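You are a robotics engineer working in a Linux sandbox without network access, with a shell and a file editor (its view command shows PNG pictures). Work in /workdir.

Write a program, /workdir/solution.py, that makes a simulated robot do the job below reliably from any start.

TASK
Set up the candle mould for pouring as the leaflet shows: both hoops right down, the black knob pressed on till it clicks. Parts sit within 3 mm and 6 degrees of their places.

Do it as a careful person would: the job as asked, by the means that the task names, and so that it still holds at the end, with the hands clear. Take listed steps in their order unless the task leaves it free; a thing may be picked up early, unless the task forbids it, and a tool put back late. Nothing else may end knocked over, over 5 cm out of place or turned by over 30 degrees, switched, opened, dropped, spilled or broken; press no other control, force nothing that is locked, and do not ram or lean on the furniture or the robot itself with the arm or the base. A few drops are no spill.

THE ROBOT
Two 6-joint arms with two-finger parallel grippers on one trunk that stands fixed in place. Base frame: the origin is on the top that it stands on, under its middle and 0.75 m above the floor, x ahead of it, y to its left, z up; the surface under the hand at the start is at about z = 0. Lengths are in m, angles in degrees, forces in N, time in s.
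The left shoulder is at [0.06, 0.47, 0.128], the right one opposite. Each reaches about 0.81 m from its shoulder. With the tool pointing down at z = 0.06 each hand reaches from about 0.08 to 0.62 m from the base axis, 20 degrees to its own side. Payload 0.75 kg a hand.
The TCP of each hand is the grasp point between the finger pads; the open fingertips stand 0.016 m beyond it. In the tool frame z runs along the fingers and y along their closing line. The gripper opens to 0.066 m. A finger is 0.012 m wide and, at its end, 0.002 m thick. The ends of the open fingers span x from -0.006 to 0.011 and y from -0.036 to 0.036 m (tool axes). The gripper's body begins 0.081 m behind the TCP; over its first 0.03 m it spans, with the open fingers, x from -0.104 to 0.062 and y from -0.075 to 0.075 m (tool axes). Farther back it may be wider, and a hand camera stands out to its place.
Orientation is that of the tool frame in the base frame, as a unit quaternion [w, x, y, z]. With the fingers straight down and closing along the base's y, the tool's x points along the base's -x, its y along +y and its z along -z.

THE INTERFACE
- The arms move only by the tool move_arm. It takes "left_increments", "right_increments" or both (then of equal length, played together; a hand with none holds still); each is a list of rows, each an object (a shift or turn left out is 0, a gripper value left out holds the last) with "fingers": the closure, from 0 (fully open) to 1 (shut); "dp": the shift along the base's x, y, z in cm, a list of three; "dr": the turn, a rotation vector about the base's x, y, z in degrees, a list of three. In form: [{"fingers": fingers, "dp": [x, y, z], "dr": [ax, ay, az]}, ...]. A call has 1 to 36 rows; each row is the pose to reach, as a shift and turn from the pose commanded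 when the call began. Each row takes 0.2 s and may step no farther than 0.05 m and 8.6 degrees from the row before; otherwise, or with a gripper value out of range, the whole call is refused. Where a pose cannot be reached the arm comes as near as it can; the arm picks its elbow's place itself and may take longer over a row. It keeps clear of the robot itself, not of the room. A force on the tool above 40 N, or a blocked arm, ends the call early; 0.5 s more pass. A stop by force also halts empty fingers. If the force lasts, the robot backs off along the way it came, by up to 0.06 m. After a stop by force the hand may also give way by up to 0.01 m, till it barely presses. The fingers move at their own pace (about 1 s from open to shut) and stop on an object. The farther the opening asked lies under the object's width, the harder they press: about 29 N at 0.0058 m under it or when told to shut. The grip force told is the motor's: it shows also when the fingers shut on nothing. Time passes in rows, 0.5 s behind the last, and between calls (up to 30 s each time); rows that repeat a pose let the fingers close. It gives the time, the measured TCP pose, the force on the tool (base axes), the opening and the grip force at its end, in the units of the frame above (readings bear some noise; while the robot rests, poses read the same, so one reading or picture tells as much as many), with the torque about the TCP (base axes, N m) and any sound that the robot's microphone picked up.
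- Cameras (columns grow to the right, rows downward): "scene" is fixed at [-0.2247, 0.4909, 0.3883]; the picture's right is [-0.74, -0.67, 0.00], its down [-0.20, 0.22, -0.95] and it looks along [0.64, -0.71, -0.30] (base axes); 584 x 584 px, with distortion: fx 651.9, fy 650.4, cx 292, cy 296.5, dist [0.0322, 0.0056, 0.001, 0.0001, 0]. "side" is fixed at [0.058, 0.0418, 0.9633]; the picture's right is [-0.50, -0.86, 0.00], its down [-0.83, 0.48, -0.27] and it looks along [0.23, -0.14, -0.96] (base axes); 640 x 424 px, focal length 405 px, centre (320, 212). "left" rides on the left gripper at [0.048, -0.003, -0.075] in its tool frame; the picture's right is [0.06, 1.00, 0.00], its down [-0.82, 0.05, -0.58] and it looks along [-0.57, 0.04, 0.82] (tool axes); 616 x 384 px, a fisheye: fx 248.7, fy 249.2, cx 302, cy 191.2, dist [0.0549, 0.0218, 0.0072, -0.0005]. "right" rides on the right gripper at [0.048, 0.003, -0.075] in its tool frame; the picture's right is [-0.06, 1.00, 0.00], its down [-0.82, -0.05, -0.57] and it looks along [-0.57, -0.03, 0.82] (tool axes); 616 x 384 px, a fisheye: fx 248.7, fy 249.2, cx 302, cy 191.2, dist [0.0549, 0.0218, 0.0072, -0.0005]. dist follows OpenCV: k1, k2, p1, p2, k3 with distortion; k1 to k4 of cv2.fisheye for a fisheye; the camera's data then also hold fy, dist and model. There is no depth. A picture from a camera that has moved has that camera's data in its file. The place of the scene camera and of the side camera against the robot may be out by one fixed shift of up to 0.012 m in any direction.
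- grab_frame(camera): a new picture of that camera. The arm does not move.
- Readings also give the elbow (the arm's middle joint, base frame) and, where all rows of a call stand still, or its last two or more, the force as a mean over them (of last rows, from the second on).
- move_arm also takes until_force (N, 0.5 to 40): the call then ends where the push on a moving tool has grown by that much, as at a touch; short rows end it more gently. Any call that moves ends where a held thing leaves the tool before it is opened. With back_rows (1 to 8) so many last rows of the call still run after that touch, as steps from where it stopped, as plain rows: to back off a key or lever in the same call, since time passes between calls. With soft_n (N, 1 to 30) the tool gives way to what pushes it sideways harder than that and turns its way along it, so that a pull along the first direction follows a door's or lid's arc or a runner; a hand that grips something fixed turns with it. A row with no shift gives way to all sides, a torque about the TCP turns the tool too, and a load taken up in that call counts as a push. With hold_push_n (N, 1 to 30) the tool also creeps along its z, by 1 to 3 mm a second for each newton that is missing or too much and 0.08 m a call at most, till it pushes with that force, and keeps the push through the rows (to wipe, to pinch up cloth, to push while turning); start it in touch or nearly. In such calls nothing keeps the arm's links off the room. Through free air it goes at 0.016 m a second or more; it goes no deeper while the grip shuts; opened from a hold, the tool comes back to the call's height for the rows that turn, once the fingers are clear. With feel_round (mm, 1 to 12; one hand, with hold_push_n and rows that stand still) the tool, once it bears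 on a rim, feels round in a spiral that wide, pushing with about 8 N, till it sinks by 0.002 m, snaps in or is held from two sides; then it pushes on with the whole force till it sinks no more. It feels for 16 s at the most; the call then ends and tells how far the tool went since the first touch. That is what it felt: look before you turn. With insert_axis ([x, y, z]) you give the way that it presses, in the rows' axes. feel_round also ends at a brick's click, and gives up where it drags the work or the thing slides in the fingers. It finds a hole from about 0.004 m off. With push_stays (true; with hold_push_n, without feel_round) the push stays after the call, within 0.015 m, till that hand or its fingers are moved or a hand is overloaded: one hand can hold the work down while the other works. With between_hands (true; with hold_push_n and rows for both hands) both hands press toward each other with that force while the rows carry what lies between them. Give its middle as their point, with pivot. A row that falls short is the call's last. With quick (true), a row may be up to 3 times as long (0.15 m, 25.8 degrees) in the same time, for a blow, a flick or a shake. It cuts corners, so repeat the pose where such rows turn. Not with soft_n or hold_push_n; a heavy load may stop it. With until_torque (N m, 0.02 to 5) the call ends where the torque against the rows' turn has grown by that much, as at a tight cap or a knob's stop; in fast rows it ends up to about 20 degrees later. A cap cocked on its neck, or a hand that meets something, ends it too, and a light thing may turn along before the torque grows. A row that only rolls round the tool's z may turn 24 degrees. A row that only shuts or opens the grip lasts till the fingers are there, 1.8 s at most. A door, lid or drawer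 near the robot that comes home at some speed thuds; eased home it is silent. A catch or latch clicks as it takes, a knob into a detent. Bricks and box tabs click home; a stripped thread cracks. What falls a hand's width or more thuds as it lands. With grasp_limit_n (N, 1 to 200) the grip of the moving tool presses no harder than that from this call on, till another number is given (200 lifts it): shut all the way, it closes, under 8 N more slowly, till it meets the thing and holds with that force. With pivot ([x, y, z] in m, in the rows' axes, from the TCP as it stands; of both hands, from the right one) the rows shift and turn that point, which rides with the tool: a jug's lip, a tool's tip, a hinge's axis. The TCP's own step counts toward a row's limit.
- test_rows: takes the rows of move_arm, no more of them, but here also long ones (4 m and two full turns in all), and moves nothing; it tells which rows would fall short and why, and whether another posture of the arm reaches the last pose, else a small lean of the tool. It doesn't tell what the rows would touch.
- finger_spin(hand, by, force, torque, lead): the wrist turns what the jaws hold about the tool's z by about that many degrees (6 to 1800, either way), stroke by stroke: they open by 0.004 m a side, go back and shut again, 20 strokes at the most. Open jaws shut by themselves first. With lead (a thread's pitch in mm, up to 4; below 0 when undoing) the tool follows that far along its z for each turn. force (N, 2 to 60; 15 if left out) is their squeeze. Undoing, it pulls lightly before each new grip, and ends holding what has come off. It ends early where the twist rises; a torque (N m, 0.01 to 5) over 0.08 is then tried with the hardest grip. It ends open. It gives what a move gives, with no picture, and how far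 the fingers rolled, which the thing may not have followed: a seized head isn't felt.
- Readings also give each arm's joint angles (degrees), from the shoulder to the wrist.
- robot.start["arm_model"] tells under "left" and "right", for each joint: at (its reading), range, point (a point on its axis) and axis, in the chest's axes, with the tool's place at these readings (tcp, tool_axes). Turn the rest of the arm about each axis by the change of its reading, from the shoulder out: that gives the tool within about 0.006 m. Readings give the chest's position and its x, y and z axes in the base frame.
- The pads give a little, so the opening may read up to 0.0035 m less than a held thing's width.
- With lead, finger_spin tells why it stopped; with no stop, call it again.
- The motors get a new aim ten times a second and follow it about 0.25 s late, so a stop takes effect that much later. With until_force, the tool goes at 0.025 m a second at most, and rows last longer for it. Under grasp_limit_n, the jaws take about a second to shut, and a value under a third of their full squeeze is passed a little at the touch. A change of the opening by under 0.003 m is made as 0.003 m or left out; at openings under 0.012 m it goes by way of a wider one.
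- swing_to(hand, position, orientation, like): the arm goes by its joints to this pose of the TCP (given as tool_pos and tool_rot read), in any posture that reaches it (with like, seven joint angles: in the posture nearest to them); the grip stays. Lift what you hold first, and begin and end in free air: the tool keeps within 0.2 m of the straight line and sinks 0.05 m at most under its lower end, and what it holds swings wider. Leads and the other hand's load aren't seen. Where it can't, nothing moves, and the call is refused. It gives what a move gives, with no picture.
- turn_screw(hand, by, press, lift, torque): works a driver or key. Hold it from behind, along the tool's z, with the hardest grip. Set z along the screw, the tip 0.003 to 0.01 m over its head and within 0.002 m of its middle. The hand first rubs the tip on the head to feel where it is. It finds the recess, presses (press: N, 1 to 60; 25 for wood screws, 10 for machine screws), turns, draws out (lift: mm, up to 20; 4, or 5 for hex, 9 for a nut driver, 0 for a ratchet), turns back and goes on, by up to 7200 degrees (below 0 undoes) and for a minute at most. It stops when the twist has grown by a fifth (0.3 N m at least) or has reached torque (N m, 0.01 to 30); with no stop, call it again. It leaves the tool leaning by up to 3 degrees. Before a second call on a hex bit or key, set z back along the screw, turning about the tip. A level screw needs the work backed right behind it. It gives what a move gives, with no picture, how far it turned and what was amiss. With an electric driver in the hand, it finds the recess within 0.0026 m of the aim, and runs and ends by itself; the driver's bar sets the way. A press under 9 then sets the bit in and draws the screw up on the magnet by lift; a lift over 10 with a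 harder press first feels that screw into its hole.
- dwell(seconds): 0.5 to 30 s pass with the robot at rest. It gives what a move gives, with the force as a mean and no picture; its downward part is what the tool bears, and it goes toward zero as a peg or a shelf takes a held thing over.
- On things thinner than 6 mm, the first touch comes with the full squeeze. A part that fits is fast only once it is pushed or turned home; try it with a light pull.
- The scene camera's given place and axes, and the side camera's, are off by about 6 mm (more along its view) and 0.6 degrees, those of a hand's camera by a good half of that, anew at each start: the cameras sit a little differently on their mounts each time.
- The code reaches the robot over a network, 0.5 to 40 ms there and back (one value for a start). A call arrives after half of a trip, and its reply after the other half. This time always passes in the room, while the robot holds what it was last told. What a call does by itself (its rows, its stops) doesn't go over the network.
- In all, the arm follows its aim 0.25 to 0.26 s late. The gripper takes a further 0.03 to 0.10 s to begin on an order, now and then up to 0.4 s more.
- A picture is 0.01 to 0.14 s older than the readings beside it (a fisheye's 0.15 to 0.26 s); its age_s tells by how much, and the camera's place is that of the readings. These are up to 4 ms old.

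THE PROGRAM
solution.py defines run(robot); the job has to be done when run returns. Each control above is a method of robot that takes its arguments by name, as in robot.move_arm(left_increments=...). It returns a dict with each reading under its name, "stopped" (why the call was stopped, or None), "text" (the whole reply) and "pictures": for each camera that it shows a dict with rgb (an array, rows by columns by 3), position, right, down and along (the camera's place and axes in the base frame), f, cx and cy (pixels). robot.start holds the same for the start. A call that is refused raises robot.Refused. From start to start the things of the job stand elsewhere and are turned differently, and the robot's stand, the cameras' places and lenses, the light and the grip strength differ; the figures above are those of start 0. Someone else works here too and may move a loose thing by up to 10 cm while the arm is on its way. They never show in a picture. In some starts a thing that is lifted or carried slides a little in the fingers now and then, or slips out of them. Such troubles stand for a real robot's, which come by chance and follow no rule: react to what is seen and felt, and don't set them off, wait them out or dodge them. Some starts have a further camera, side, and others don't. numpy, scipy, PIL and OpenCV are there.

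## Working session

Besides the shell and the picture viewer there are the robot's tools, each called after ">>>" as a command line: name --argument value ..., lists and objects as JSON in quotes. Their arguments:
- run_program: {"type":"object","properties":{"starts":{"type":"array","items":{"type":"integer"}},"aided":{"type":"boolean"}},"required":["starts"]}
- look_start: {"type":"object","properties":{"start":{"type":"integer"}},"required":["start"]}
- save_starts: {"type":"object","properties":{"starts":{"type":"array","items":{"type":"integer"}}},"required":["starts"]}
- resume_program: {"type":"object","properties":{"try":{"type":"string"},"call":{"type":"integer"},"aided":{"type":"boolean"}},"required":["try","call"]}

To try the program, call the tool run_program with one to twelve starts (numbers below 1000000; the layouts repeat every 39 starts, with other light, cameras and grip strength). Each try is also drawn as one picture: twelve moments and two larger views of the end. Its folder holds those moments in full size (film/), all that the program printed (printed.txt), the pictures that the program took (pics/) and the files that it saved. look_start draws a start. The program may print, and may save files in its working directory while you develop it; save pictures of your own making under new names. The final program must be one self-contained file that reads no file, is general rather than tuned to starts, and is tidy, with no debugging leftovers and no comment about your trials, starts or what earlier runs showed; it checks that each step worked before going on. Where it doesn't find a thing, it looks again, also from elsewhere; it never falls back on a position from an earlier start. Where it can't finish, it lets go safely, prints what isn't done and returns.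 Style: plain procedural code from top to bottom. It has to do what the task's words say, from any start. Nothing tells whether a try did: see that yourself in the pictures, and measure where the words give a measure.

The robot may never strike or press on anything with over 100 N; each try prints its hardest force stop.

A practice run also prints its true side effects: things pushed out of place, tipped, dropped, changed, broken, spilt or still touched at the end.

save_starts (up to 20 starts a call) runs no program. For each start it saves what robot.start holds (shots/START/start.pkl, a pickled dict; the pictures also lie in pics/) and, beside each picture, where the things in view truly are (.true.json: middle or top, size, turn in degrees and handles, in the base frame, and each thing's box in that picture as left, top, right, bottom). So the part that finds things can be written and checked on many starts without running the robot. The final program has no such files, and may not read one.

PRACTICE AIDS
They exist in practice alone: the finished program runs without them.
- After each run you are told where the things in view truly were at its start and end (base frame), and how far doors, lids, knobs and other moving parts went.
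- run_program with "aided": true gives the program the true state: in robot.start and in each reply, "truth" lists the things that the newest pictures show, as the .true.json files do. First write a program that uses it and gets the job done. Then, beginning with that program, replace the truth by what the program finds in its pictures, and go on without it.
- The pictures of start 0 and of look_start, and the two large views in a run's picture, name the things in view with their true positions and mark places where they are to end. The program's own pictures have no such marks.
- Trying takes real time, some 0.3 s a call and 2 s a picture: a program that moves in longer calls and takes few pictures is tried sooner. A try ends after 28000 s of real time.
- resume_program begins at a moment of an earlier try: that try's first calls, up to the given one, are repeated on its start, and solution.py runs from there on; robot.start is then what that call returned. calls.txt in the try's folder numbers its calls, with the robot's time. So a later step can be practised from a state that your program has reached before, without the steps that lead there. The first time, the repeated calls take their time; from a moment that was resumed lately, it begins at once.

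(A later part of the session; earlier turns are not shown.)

```bash
cd /workdir; sed -n 620,1250p solution.py
```

```text
        tool = dict(p=np.array(robot.start[hand + "_tool_pos"]), R=np.array(model["tool_axes"]).T)
        mount = relative(tool, dict(p=picture["position"], R=picture_axes(picture)))
        arm.update(mount=dict(p=mount["p"], R=turn(rotvec(mount["R"]))), holds=None, shots=[], lens=lens_of(picture),
                   errors=no_errors(hand), aim=chain(arm["q"] - 0.8 * sag(arm["q"])), bias=np.zeros(6),
                   friction=np.array([0.27, 0.2, 0.25, 0.08, 0.1, 0.33]) * DEG)


def lens_of(picture):
    return dict(focal=np.array([picture["f"], picture["fy"]]), centre=np.array([picture["cx"], picture["cy"]]),
                dist=picture["dist"], size=np.array(picture["rgb"].shape[1::-1]))


def picture_axes(picture):
    return np.array([picture["right"], picture["down"], picture["along"]], float).T


def no_errors(hand):
    """An arm's errors are six joint offsets, its shoulder's place, and its camera's turn and shift on the mount."""
    return np.r_[np.zeros(6), SHOULDER[hand], np.zeros(6)]


def tool_at(errors, q):
    links = chain(q + errors[:6])
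    return dict(p=links["p"] + errors[6:9], R=links["R"])


def tool_of(hand):
    return tool_at(ARM[hand]["errors"], ARM[hand]["q"])


def camera_at(arm, errors, q):
    mount = dict(p=arm["mount"]["p"] + errors[12:], R=turn(errors[9:12]) @ arm["mount"]["R"])
    return carried(tool_at(errors, q), mount)


def camera_jacobian(arm, q):
    errors = arm["errors"]
    links, J = chain(q + errors[:6]), np.zeros((6, 15))
    J[:, :6] = jacobian(links, camera_at(arm, errors, q)["p"] - errors[6:9])
    J[3:, 6:9] = np.eye(3)
    J[:, 9:] = np.kron(np.eye(2), links["R"])
    return J


def pose_camera(cam, errors):
    """Set the picture's pose, and that of the fingers in it, by the arm's errors."""
    cam.update(camera_at(ARM[cam["hand"]], errors, cam["q"]))
    cam["tool"] = tool_at(errors, cam["q"])
    cam["fingers"] = [relative(cam, f) for f in finger_bodies(cam["tool"], cam["opening"])]
    return cam


def photograph(robot, hand):
    arm, picture = ARM[hand], robot.grab_frame(camera=hand)["pictures"][hand]
    img = blur(picture["rgb"], 0.6)
    cam = dict(lens_of(picture), hand=hand, q=arm["q"], opening=arm["opening"], img=img, green=greenness(img))
    return pose_camera(cam, arm["errors"])


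def calibrate(arm):
    """Fit the arm's errors to its pictures of the board; those taken near its present pose count most."""
    here = chain(arm["shots"][-1]["q"])
    for _ in range(3):
        H = arm["prior_info"].copy()
        g = H @ (arm["prior"] - arm["errors"])
        for shot in arm["shots"]:
            there, cam = chain(shot["q"]), camera_at(arm, arm["errors"], shot["q"])
            far = min(3, norm(there["p"] - here["p"]) / 0.05 + norm(rotvec(there["R"] @ here["R"].T)))
            info = np.linalg.inv(shot["cov"] + spread(0.04, 0.2) * (1 + far) ** 2)
            miss = np.r_[rotvec(shot["R"] @ cam["R"].T), shot["p"] - cam["p"]]
            if len(arm["shots"]) > 3 and shot is not arm["shots"][-1]:
                info /= 1 + miss @ info @ miss / 25
            J = camera_jacobian(arm, shot["q"])
            H += J.T @ info @ J
            g += J.T @ info @ miss
        arm["errors"] = arm["errors"] + np.linalg.solve(H, g)
    arm["cov"] = np.linalg.inv(H)


def things(cam=None, without=None):
    """The loose parts as last seen; a held one rides with the tool of the picture, if it is that hand's."""
    out = [part for name, part in PARTS.items() if name != without]
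    for hand, arm in ARM.items():
        if arm["holds"] and arm["holds"]["name"] != without:
            out.append(carried(cam["tool"] if cam and cam["hand"] == hand else tool_of(hand), arm["holds"]))
    return out


def register(cam, guess=None):
    """Match the board in a picture and learn the arm's errors from it.  True if it matched."""
    arm = ARM[cam["hand"]]
    pose_camera(cam, arm["errors"])
    J = camera_jacobian(arm, cam["q"])
    cov = 9 * J @ arm["cov"] @ J.T + spread(0.3, 1.5)
    doubt = np.sqrt(np.trace(cov[:3, :3])) / DEG
    board = start = body(BOARD + BASE)
    if doubt > 6:
        start = best_turn(cam, board, cam["p"]) if guess is None else best_turn(cam, body(BOARD + BASE, guess), guess)
    stages = (COARSE if doubt > 2 else NEAR if doubt > 1 else []) + FINE
    found = refine([cam], start, things(cam), cov, stages, local(start, cam["p"]), start)
    if found["fit"] < 0.45 and doubt <= 2:
        doubt = 3
        found = refine([cam], board, things(cam), spread(doubt, 15), WIDE + COARSE + NEAR + FINE, cam["p"])
    if found["fit"] < 0.45 or found["support"] < (120 if doubt > 2 else 30):
        return False
    arm["shots"].append(dict(relative(found, dict(p=cam["p"], R=cam["R"])), q=cam["q"], cov=found["cov"]))
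    calibrate(arm)
    pose_camera(cam, arm["errors"])
    return True


def look(robot, hand):
    cam = photograph(robot, hand)
    register(cam)
    return cam


# ---------------------------------------------------------------- moving

def meets_trunk(hand, p, R):
    """Whether the forearm comes too near the trunk's post for a tool pose seen from the shoulder."""
    wrist, post = (p - WRIST_TO_TCP * R[:, 2])[:2], -SHOULDER[hand][:2]
    return norm(post - wrist * np.clip(post @ wrist / (wrist @ wrist), 0, 1)) < TRUNK_GAP


def joints_to(hand, pose):
    """The joint readings at which the tool truly has this pose; None where it can't."""
    errors = ARM[hand]["errors"]
    p = pose["p"] - errors[6:9]
    q = joints_for(p, pose["R"])
    if q is None or q[2] < LOWEST[2] or meets_trunk(hand, p, pose["R"]):
        return None
    q = wrap(q - errors[:6])
    return q if (q >= LOWEST).all() and (q <= HIGHEST).all() else None


def joint_path(hand, q0, q1, step):
    """Rows from one posture to another, the TCP on a straight line, gentle at both ends."""
    errors = ARM[hand]["errors"][:6]
    a, b = chain(q0 + errors), chain(q1 + errors)
    swing = max(np.abs(q1 - q0).max(), norm(rotvec(b["R"] @ a["R"].T)))
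    n = int(np.ceil(1.3 * max(norm(b["p"] - a["p"]) / step, swing / (5 * DEG)) + 0.5))
    path = []
    for t in np.arange(1, n + 1) / n:
        t = 0.5 * t + 0.25 * (1 - np.cos(np.pi * t))
        between = q0 + t * (q1 - q0) + errors
        q = joints_for(a["p"] + t * (b["p"] - a["p"]), chain(between)["R"])
        path.append((between if q is None else between + wrap(q - between)) - errors)
    return path


def send(robot, hand, aims, fingers=None):
    """Play joint aims as rows, with rows put in between where a step would be too long."""
    arm, poses = ARM[hand], []
    for q in aims:
        last, new = poses[-1] if poses else arm["aim"], chain(q)
        swing = rotvec(new["R"] @ last["R"].T)
        n = int(max(norm(new["p"] - last["p"]) / 0.048, norm(swing) / (8.3 * DEG))) + 1
        poses += [dict(p=last["p"] + t * (new["p"] - last["p"]), R=turn(t * swing) @ last["R"])
                  for t in np.arange(1, n + 1) / n]
    for i in range(0, len(poses), 36):
        rows = [dict(dp=(100 * (pose["p"] - arm["aim"]["p"])).tolist(),
                     dr=(rotvec(pose["R"] @ arm["aim"]["R"].T) / DEG).tolist()) for pose in poses[i:i + 36]]
        if fingers is not None:
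            rows = [dict(row, fingers=float(fingers)) for row in rows]
        try:
            reply = heed(robot.move_arm(**{hand + "_increments": rows}))
        except robot.Refused as refusal:
            raise RuntimeError(f"a move was refused: {refusal}") from refusal
        arm["aim"] = poses[i:i + 36][-1]
        if "out of reach" in reply["text"]:
            reply = dict(reply, stopped="a row fell short")
        if reply["stopped"]:
            arm["aim"] = chain(arm["q"] - sag(arm["q"]) + arm["bias"])
            break
    return reply


def drive(robot, hand, path, fingers=None, free=True):
    """Follow joint postures, leading each joint by its sag and friction.  Free moves tune that lead."""
    arm = ARM[hand]
    postures, aims = [arm["q"]] + path, []
    for i, q in enumerate(path):
        way = np.clip((q - postures[max(0, i - 3)]) / (0.15 * DEG), -1, 1)
        droop = sag(q)
        neutral = q - droop + arm["bias"]
        aims.append(neutral + way * (arm["friction"] + 0.4 * np.abs(droop)))
    reply = send(robot, hand, aims + [aims[-1], aims[-1], neutral], fingers)
    miss = path[-1] - arm["q"]
    if free and not reply["stopped"]:
        miss = np.clip(miss, -0.5 * DEG, 0.5 * DEG) * (np.abs(way) == 1)
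        arm["bias"] += 0.12 * miss
        arm["friction"] = np.maximum(0, arm["friction"] + 0.08 * miss * way)
    if reply["stopped"]:
        raise RuntimeError(f"the {hand} arm was stopped: {reply['stopped']}")
    return reply


def go(robot, hand, poses, fingers=None, step=0.035, free=True):
    """Take the tool through true poses on straight lines."""
    path = [ARM[hand]["q"]]
    for pose in poses:
        q = joints_to(hand, pose)
        if q is None:
            raise RuntimeError(f"the {hand} hand can't reach {pose['p'].round(3)}")
        path += joint_path(hand, path[-1], q, step)
    return drive(robot, hand, path[1:], fingers, free)


def robot_pose(hand, x, y, z, yaw, tilt):
    """A tool pose given in the robot's own frame, with its angles in degrees."""
    return dict(p=np.array([x, y, z]) - SHOULDER[hand] + ARM[hand]["errors"][6:9], R=upright(yaw * DEG, tilt * DEG))


# ---------------------------------------------------------------- getting to know the board

SURVEY = {"right": [(0.30, -0.19, 0.26, 0, 0), (0.26, -0.13, 0.25, 15, -20), (0.38, -0.15, 0.27, -5, 14),
                    (0.38, -0.38, 0.25, 5, 14), (0.25, -0.33, 0.25, -10, -20), (0.33, -0.28, 0.25, 80, -10)],
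          "left": [(0.31, 0.06, 0.25, -25, 0), (0.23, 0.04, 0.24, -10, -16), (0.25, 0.17, 0.24, 5, -20),
                   (0.38, 0.12, 0.25, 10, 14), (0.33, 0.16, 0.24, -85, -5)]}
SURVEY_SHIFTS = [(0, 0, 0, 0, 0), (0.03, 0, 0.01, 15, 6), (0.02, 0, 0, -15, 10)]
PARK = {"left": (0.30, 0.42, 0.25, -10, 0), "right": (0.30, -0.50, 0.25, 0, 0)}


def park(robot, hand):
    """Take a hand that is high over the board straight out to its side."""
    go(robot, hand, [robot_pose(hand, *PARK[hand])])


def survey_poses(hand, shift):
    poses = [robot_pose(hand, *np.add(pose, shift)) for pose in SURVEY[hand]]
    return [pose for pose in poses if joints_to(hand, pose) is not None]


def survey(robot, hand, shift):
    cams = []
    for pose in survey_poses(hand, shift):
        go(robot, hand, [pose], fingers=0)
        cams.append(photograph(robot, hand))
    park(robot, hand)
    return cams


def learn_arm(hand, cams, base):
    """Calibrate an arm from its survey; base is the base's rough place in the robot's frame.  True if it worked."""
    arm = ARM[hand]
    mount, mount_cov = fit_mount(cams, arm["mount"])
    cov = np.diag(np.r_[np.array([3, 1.5, 1.5, 3, 2, 3]) * DEG, 0.02, 0.02, 0.003, np.zeros(6)] ** 2)
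    cov[9:, 9:] = mount_cov + spread(0.05, 0.1)
    prior = np.r_[np.zeros(6), SHOULDER[hand] - np.r_[base, 0], mount]
    arm.update(prior=prior, prior_info=np.linalg.inv(cov), errors=prior, cov=cov, shots=[])
    spots = [spot_base(pose_camera(cam, prior)) for cam in cams]
    waiting = sorted(range(len(cams)), key=lambda i: -spots[i][1])
    for _ in range(2):
        for i in list(waiting):
            guess = np.r_[spots[i][0], 0] if not arm["shots"] and spots[i][1] > 1 else None
            if register(cams[i], guess):
                waiting.remove(i)
    for cam in cams:
        pose_camera(cam, arm["errors"])
    return len(arm["shots"]) > 2


def get_bearings(robot):
    """Photograph the board with both hands and calibrate both arms on it.  If that fails, look from elsewhere."""
    park(robot, "left")
    for shift in SURVEY_SHIFTS:
        right, left = survey(robot, "right", shift), survey(robot, "left", shift)
        base = max((spot_base(cam) for cam in right), key=lambda spot: spot[1])[0]
        if learn_arm("right", right, base):
            if learn_arm("left", left, (SHOULDER["right"] - ARM["right"]["errors"][6:9])[:2]):
                return right + left
        for hand in HANDS:
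            ARM[hand]["errors"] = no_errors(hand)
    raise LookupError("the board is nowhere to be seen")


# ---------------------------------------------------------------- finding the parts

KINDS = {"pin": "pin", "first half": "half", "second half": "half", "large hoop": "red", "small hoop": "blue",
         "collar": "collar", "bar": "bar", "knob": "knob"}
MAT_COLOUR = np.array([0.92, 1.12, 0.96])
CELL = 1.5 * MM

# Round parts seen from above: inner and outer radius and height (mm).  And the leans at which a fallen part may lie.
RINGS = dict(red=(23, 29, 12), blue=(21, 27, 12), collar=(21, 29, 24), knob=(0, 9, 13), pin=(5, 15, 15))
LEANS = dict(pin=[96, 80, 64], half=[90, -90], red=[90], blue=[90], collar=[84], bar=[], knob=[90])


def ramp(value, low, high):
    return np.clip((value - low) / (high - low), 0, 1).astype(np.float32)


def likeness(cam, kind):
    """How much each pixel looks like a part of this kind, with the mat as the standard of colour."""
    if "looks" not in cam:
        mat = cam["img"][cam["green"] > 0.9]
        img = cam["img"] * MAT_COLOUR / (np.median(mat, axis=0) if len(mat) > 500 else 110 * MAT_COLOUR)
        r, g, b = img.transpose(2, 0, 1) + 0.02
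        light, tint = img.mean(2).astype(np.float32), np.ptp(img, axis=2) / (img.max(2) + 0.05)
        grey = ramp(tint, 0.3, 0.15)
        ridge = cv2.morphologyEx(b.astype(np.float32), cv2.MORPH_TOPHAT, np.ones((13, 13))) / (b + 0.1)
        cam["looks"] = dict(red=ramp(1 - np.maximum(g, b) / r, 0.3, 0.45),
                            blue=ramp(np.minimum(1 - r / b, 2 * (1 - g / b)), 0.2, 0.4),
                            collar=grey * ramp(light, 0.9, 1.4),
                            bar=ramp(1 - b / g, 0.3, 0.5) * ramp(g / r, 0.55, 0.68) * ramp(g / r, 1.05, 0.95),
                            knob=ramp(light, 0.85, 0.6) * (1 - cam["green"]),
                            half=ramp(tint, 0.35, 0.2) * ramp(ridge, 0.05, 0.2),
                            pin=grey * (1 - cam["green"]) * ramp(light, 0.6, 0.9))
    return cam["looks"][kind]


def on_mat(spots, margin):
    low, high = np.array([MAT_X, MAT_Y]).T * MM
    return ((spots > low - margin) & (spots < high + margin)).all(-1)


def ground(spots):
    return MAT * on_mat(spots, 3 * MM)


def middle(part):
    return world(part, part["solids"][0]["mid"])


def stands(part):
    return part["R"][2, 2] > 0.9


def on_mould(part):
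    return stands(part) and norm((part["p"] - SCENE["base"]["p"])[:2]) < 8 * MM


def resting(kind, lean):
    """A part that rests at the origin, its axis leaning toward x by so many degrees."""
    part = dict(body(SHAPES[kind], R=ry(lean * DEG)), kind=kind)
    return dict(part, p=-np.r_[middle(part)[:2], surface_points(part)[:, 2].min()])


def stencil(part):
    """Weights for what a resting part covers from above, less a margin round it, and the height of that outline."""
< truncated lines 342-347 >
...e])[0] / norm(rays)).reshape(x.shape) / MM
        inside = (top > 0) & ((top < 45) | (kind != "pin"))
        beside, off = (cv2.distanceTransform(np.uint8(~mask), cv2.DIST_L2, 3) * CELL / MM for mask in (inside, top > 0))
        edge = inside & (cv2.erode(np.uint8(inside), np.ones((3, 3))) == 0)
        around, z = (off > 4) & (beside < 11), top[edge].mean()
    elif kind == "bar":
        inside, around, z = (abs(x) < 32) & (abs(y) < 5), (abs(x) < 42) & (abs(y) > 11) & (abs(y) < 17), 8
    elif kind == "half":
        inside, z = (abs(r - 19.5) < 1.6) & (x > 0), 100
        around = ((abs(abs(r - 19.5) - 5.5) < 1.5) & (x > 0)) | ((abs(r - 19.5) < 1.6) & (x < -3))
    else:
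        low, high, z = RINGS[kind]
        inside, around = (r >= low) & (r < high), ((r > high + 5) & (r < high + 11)) | (r < low - 10)
    return (inside / inside.sum() - around / around.sum()).astype(np.float32), z * MM


def candidates(cams, model, floor):
    """The places and yaws on a floor where the pictures best agree with a resting part's stencil."""
    kind, (weights, height) = model["kind"], stencil(model)
    grid = ground_grid((-0.03, 0), 0.32, 0.51, CELL)
    total, seen = 0, 0
    for cam in cams:
        looks = likeness(cam, "pin" if kind == "half" and not stands(model) else kind)
        plan, sight = plan_view(cam, looks, grid, floor + height)
        weight = sight * ramp(norm(grid - cam["p"][:2]) / cam["p"][2], 1.5, 0.5)
        total, seen = total + plan * weight, seen + weight
    merged = (total / (seen + 0.1)).astype(np.float32)
    best, yaws = np.full(merged.shape, -1.0), np.zeros(merged.shape)
    for yaw in [0] if kind in RINGS and stands(model) else range(0, 360, 12 if stands(model) else 6):
        spin = cv2.getRotationMatrix2D((len(weights) // 2,) * 2, yaw, 1)
        score = cv2.filter2D(merged, -1, cv2.warpAffine(weights, spin, weights.shape))
        best, yaws = np.maximum(best, score), np.where(score > best, yaw * DEG, yaws)
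    best *= {MAT: on_mat(grid, 0.02) & (np.abs(grid).max(2) > 0.058),
             BASE_TOP: np.abs(grid).max(2) < 0.07,
             0: ~on_mat(grid, -0.01) & (grid[..., 0] < 0.22)}[floor]
    found = []
    for _ in range(5 if stands(model) else 2):
        cell = np.unravel_index(best.argmax(), best.shape)
        for flip in [0] if stands(model) or kind == "pin" else [0, np.pi]:
            found.append((best[cell], carried(dict(p=np.r_[grid[cell], floor], R=rz(yaws[cell] + flip)), model)))
        best[norm(grid - grid[cell]) < (0.025 if stands(model) else 0.05)] = -1
    return found


def surroundings(cam=None, without=None):
    return [SCENE["board"], SCENE["base"]] + things(cam, without)


def watching(cams, point, count=3):
    """The pictures that show a point best: near it, and clear of the fingers."""
    def merit(cam):
        uv = project(cam, point + 0.02 * np.array([(1, 0, 0), (-1, 0, 0), (0, 1, 0), (0, -1, 0), (0, 0, 0)]))
        return (in_view(cam, uv) * sample(free_of_fingers(cam), uv)).mean() / norm(point - cam["p"]) ** 2
    return [cam for cam in sorted(cams, key=merit, reverse=True)[:count] if merit(cam) > 0]


def clearly_better(part, other):
    return part["support"] > 1.12 * other["support"] and part["fit"] > 1.12 * other["fit"]


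def support_of(part):
    """The point of a loose part whose height is surest, in its own axes."""
    return 13 * MM * UP if part["kind"] == "pin" else local(part, middle(part))


def fit_loose(cams, part, name=None):
    """Fit a loose part to the pictures.  It stays as it rests unless it clearly leans on something."""
    cams, others = watching(cams, middle(part)), surroundings(None, name)
    spin = 10 if part["kind"] in ("half", "bar") else 0.01
    tilt, lift = (0.05, 0.2) if len(cams) > 1 else (0.3, 1.0)
    if part["kind"] == "bar":
        tilts, lift = [6, 6], 4
    else:
        tilts = [tilt, tilt] if part["R"][2, 2] > 0.999 else [3, 0.7]
    covs = spread([*tilts, spin], [3, 3, lift], part["R"]), spread([5, 5, spin], 3, part["R"])
    level, free = (refine(cams, part, others, cov, NEAR + FINE, support_of(part)) for cov in covs)
    return free if clearly_better(free, level) else level


def settled(half):
    """A lying half as it comes to rest where it is; across the mat's edge, that is aslant."""
    centre, tips = world(half, np.array([13, 0, 46]) * MM), turn(lattice(span(12, 1.5), span(12, 1.5), [0]) * DEG)
    points = (surface_points(half) - centre) @ tips.transpose(0, 2, 1) + centre
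    lifts = (ground(points[..., :2]) - points[..., 2]).max(1)
    return turned(half, tips[lifts.argmin()], centre, lifts.min() * UP)


def fit_fallen(cams, part):
    """Fit a lying part, which may be some way off its stencil.  A pin may be propped up and a half may have rolled."""
    side, rise = part["R"][:, 1], np.arcsin(part["R"][2, 2]) / DEG
    dips = [angle for angle in span(9, 1.5) if rise - angle > -7] if part["kind"] == "pin" else [0]
    rolls = span(24, 24) if part["kind"] == "half" and part["R"][2, 0] < 0 else [0]
    if part["kind"] == "half" and not on_mat(middle(part)[:2], -0.05):
        part = settled(part)
    turns = lattice(span(6, 1.5), dips, span(8, 8) if len(rolls) > 1 else [0]) * DEG @ [UP, side, part["R"][:, 2]]
    shifts = lattice(span(6, 2), span(4, 1)) * MM @ [np.cross(side, UP), side]
    cams, pivot = watching(cams, middle(part)), world(part, support_of(part))
    guesses = [dict(part, R=part["R"] @ rz(roll * DEG)) for roll in rolls]
    fits = [fit_loose(cams, best_shift(cams, guess, surroundings(), pivot, turns, shifts)) for guess in guesses]
    return max(fits, key=lambda fit: fit["support"] * fit["fit"])


def sureness(part, floor):
    """Over 1 for a sure find: by its colour, by how well its edges match, and by how many of them show.

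    A lying half may mirror what is beside it, so that its edges hardly show; but nothing else has its colour and size.
    """
    plenty = dict(pin=200, half=200, bar=100, knob=40).get(part["kind"], 150)
    evidence = part["score"] * part["fit"] * min(1, part["support"] / plenty)
    by_colour = min(part["score"] / 0.6, part["fit"] / 0.2) if part["kind"] == "half" and not stands(part) else 0
    return max(by_colour, min(part["fit"] / 0.28, evidence / (0.125 if floor else 0.18)))


def likelier(part, other):
    """Of two readings of one thing the one with more edges matched is likelier; of two things, the closer match."""
    if norm(middle(part) - middle(other)) < 0.03 and not face_down(part) and not face_down(other):
        return part["support"] * part["fit"] > other["support"] * other["fit"]
    return part["score"] * part["fit"] ** 2 > other["score"] * other["fit"] ** 2


def neighbours(name):
    """The loose parts near a part, nearest first."""
    gaps = {other: norm(middle(part) - middle(PARTS[name])) for other, part in PARTS.items() if not on_mould(part)}
    return [other for other in sorted(gaps, key=gaps.get) if other != name and gaps[other] < 0.14]


def known(guess):
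    """Whether a candidate is where another part is known to be."""
    return any(norm((middle(guess) - middle(other))[:2]) < (0.008 if on_mould(other) else 0.02) for other in things())


def find(cams, name, least=1.0):
    """Search the pictures for a part, standing or fallen, on the mat, the base or the table.  True if found."""
    PARTS.pop(name, None)
    kind, found = KINDS[name], None
    for floor, lean in lattice([MAT, BASE_TOP, 0], [0] + LEANS[kind]):
        if found and on_mat(middle(found)[:2], 0) and (floor == 0 or (stands(found) and found["fit"] > 0.5)):
            break
        for score, guess in candidates(cams, resting(kind, lean), floor):
            if score > 0.17 and not known(guess):
                part = dict(fit_fallen(cams, guess) if lean else fit_loose(cams, guess), name=name, score=score)
                if sureness(part, floor) > least and (not found or likelier(part, found)):
                    found = part
    if found:
        PARTS[name] = found
    return found is not None


def find_again(cams, name, least=1.0):
    """Search for a lost part.  Whatever moved it may have moved its neighbours too, so these are checked as well."""
    if not find(cams, name, least):
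        return False
    for other in neighbours(name):
        was, PARTS[other] = PARTS[other], fit_loose(cams, PARTS[other], other)
        if PARTS[other]["fit"] < 0.28 and not find(cams, other):
            PARTS[other] = was
    return True


# ---------------------------------------------------------------- planning

# For each part, heights of its foot in mm: where it is clear of the mould, where it meets the rim that it has
# to pass, the stages that it is lowered by and where it rests; and the yaws that it may have, if it shows one.
SEATS = {"pin": dict(clear=42, rim=25, stages=[12.5], rest=15),
         "first half": dict(clear=47, rim=35, stages=[30, 22.5], rest=25, yaws=[-90]),
         "second half": dict(clear=47, rim=35, stages=[30, 22.5], rest=25, yaws=[90]),
         "large hoop": dict(clear=188, rim=125, stages=[119, 105, 91, 81, 70], rest=35),
         "small hoop": dict(clear=188, rim=125, stages=[119, 107, 95, 83], rest=86.5),
         "collar": dict(clear=188, rim=125, stages=[119, 110], rest=113),
         "bar": dict(clear=186, rim=171, stages=[165, 153, 138], rest=141, yaws=[90, -90]),
         "knob": dict(clear=186, rim=171, stages=[165, 156], rest=157.5)}
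UNGUIDED = ("bar", "knob")
DETOUR = dict.fromkeys(SHAPES, 3.0) | dict(pin=12.0)

# The hand as boxes (x from, x to, y from, y to, z from, z to); a finger's y counts from its tip.
FINGER_BOXES = np.array([(-4, 12, 0, 4, 8, 16), (-9, 14, 0, 10, -5, 8), (-15, 17, 1, 17, -22, -5),
                         (-22, 21, 2, 26, -40, -22), (-28, 28, 5, 30, -81, -40)]) * MM
PALM_BOXES = np.array([(-104, 62, -75, 75, -150, -81), (34, 66, -20, 20, -100, -66),
                       (-50, 50, -50, 50, -240, -150)]) * MM
PAD = np.array([4.5, 0, 9]) * MM

# Each kind's radius and height (mm); the width and height at which a round one is pinched; and the greatest slant
# of a grip (degrees) with which it can still be seated.
SIZE = dict(pin=(17.3, 156), half=(23, 100), red=(28.4, 16), blue=(26.5, 16), collar=(29, 28), bar=(33.5, 14),
            knob=(10, 21))
PINCH = dict(red=(56.8, 14), blue=(53, 11), collar=(56, 17), knob=(19.8, 12))
MOST_TILT = dict(pin=85, half=10, red=10, blue=20, collar=40, bar=10, knob=20)
ALL_ROUND = np.arange(0, 360, 15)


def robot_points():
    """Points on the trunk and on the arms' feet."""
    angle, z = lattice(ALL_ROUND[::2] * DEG, np.arange(0, 0.45, 0.015)).T
    rings = np.c_[np.cos(angle), np.sin(angle), 0 * z]
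    foot, post = (radius * rings + np.outer(z, UP) for radius in (0.06, 0.03))
    points = [foot[z < 0.12], post[z > 0.12]] + [foot[z < 0.2] + SHOULDER[hand] * [1, 1, 0] for hand in HANDS]
    return np.vstack(points) + ARM["right"]["errors"][6:9] - SHOULDER["right"]


def obstacles(*without):
    """Points on all that stands on the board, on the slope behind it that is kept for the leaflet, and on the robot."""
    y, z = lattice(span(0.25, 0.015), np.arange(0, 0.27, 0.015)).T
    slope = np.c_[0.203 + 0.63 * z, y, z]
    bodies = [SCENE["board"], SCENE["base"]] + [part for name, part in PARTS.items() if name not in without]
    return np.vstack([slope, robot_points()] + [surface_points(b) for b in bodies])


def hand_boxes(opening):
    return np.vstack([FINGER_BOXES + np.array([0, 0, 1, 1, 0, 0]) * opening / 2, PALM_BOXES])


def clearance(tool, opening, cloud, held=None):
    """The least gap between the hand, with what it holds, and the points."""
    X = local(tool, cloud)
    X = X[(np.abs(X[:, :2]) < 0.14).all(1) & (X[:, 2] < 0.05)]
    X[:, 1] = np.abs(X[:, 1])
    boxes = hand_boxes(opening)
    gap = norm(np.maximum(0, np.maximum(boxes[:, ::2] - X[:, None], X[:, None] - boxes[:, 1::2]))).min(initial=0.035)
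    if held:
        radius, height = np.array(SIZE[held["kind"]]) * MM
        X = local(carried(tool, held), cloud)
        if held["kind"] == "pin":
            radius = np.where(X[:, 2] > 0.03, 3 * MM, radius)
        beside, beyond = norm(X[:, :2]) - radius, np.maximum(-X[:, 2], X[:, 2] - height)
        gap = min(gap, np.hypot(np.maximum(beside, 0), np.maximum(beyond, 0)).min())
    return gap


def palm_height(tool):
    corners = np.array([(b[i], s * b[3], b[k]) for b in PALM_BOXES for i in (0, 1) for s in (-1, 1) for k in (4, 5)])
    return world(tool, corners)[:, 2].min()


def lowest_point(part):
    r, z = part["solids"][0]["profile"].T
    upness = part["R"][2, 2]
    return part["p"][2] + (z * upness - r * np.sqrt(max(0, 1 - upness ** 2))).min()


def fingertips(tool, opening):
    return world(tool, lattice([-1 * MM, 11.3 * MM], [-opening / 2, opening / 2], [15.6 * MM]))


def headroom(tool, held=None):
    """How high the hand, with what it holds, is over the mat."""
    tips = fingertips(tool, FULL_OPENING)[:, 2].min()
    return min(palm_height(tool), tips, lowest_point(carried(tool, held)) if held else np.inf) - MAT


def raised(pose, dz):
    return dict(pose, p=pose["p"] + dz * UP)


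def backed(tool, distance):
    return dict(tool, p=world(tool, [0, 0, -distance]))


def tool_for(part, held):
    """The tool's pose that gives a held part the pose of part."""
    R = part["R"] @ held["R"].T
    return dict(p=part["p"] - R @ held["p"], R=R)


def grip(kind, yaw, tilt, pinch, width, slack, cost):
    """A part's pose in the tool's axes with its point pinch between the pads, which come in width + slack apart."""
    R, pinch = upright(yaw * DEG, tilt * DEG).T, np.array(pinch) * MM
    return dict(p=PAD - R @ pinch, R=R, kind=kind, solids=SHAPES[kind], pinch=pinch, width=width * MM,
                opening=min(FULL_OPENING, (width + slack) * MM), cost=cost + max(2 * tilt, -3.5 * tilt) * DEG)


def grips(part):
    """The grips on a part, cheapest first, in groups that differ only by a turn that the part doesn't show."""
    kind, groups = part["kind"], []
    for slack, cost in ((14, 0), (8, 1.5)):
        if kind == "bar":
            groups += [[grip(kind, yaw, 0, (x, 0, z), width, slack, cost + abs(x) / 8)] for yaw in (0, 180)
                       for x, z, width in ((0, 10, 16), (-4, 10, 16), (4, 10, 16), (-22, 9, 12), (22, 9, 12))]
            groups += [[grip(kind, yaw, 0, (0, 0, 16), 16, slack, cost + 2)] for yaw in ALL_ROUND]
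        elif kind == "half" and stands(part):
            groups += [[grip(kind, yaw, 0, (8, 0, 90), 42, slack, cost)] for yaw in (0, 180)]
            groups += [[grip(kind, angle + side, tilt, rz(angle * DEG) @ (19.5, 0, 90), 3, slack, cost + 2)]
                       for angle in (0, -25, 25, -50, 50) for side in (-90, 90) for tilt in (0, 20)]
        elif kind == "half":
            slants = [(tilt * way, z) for tilt in range(55, 126, 10) for way in (1, -1) for z in (35, 50, 74)]
            groups += [[grip(kind, yaw, tilt, (x, 0, z), 46 - 3 * (z > 60), slack, cost + x / 10 + abs(50 - z) / 20)]
```

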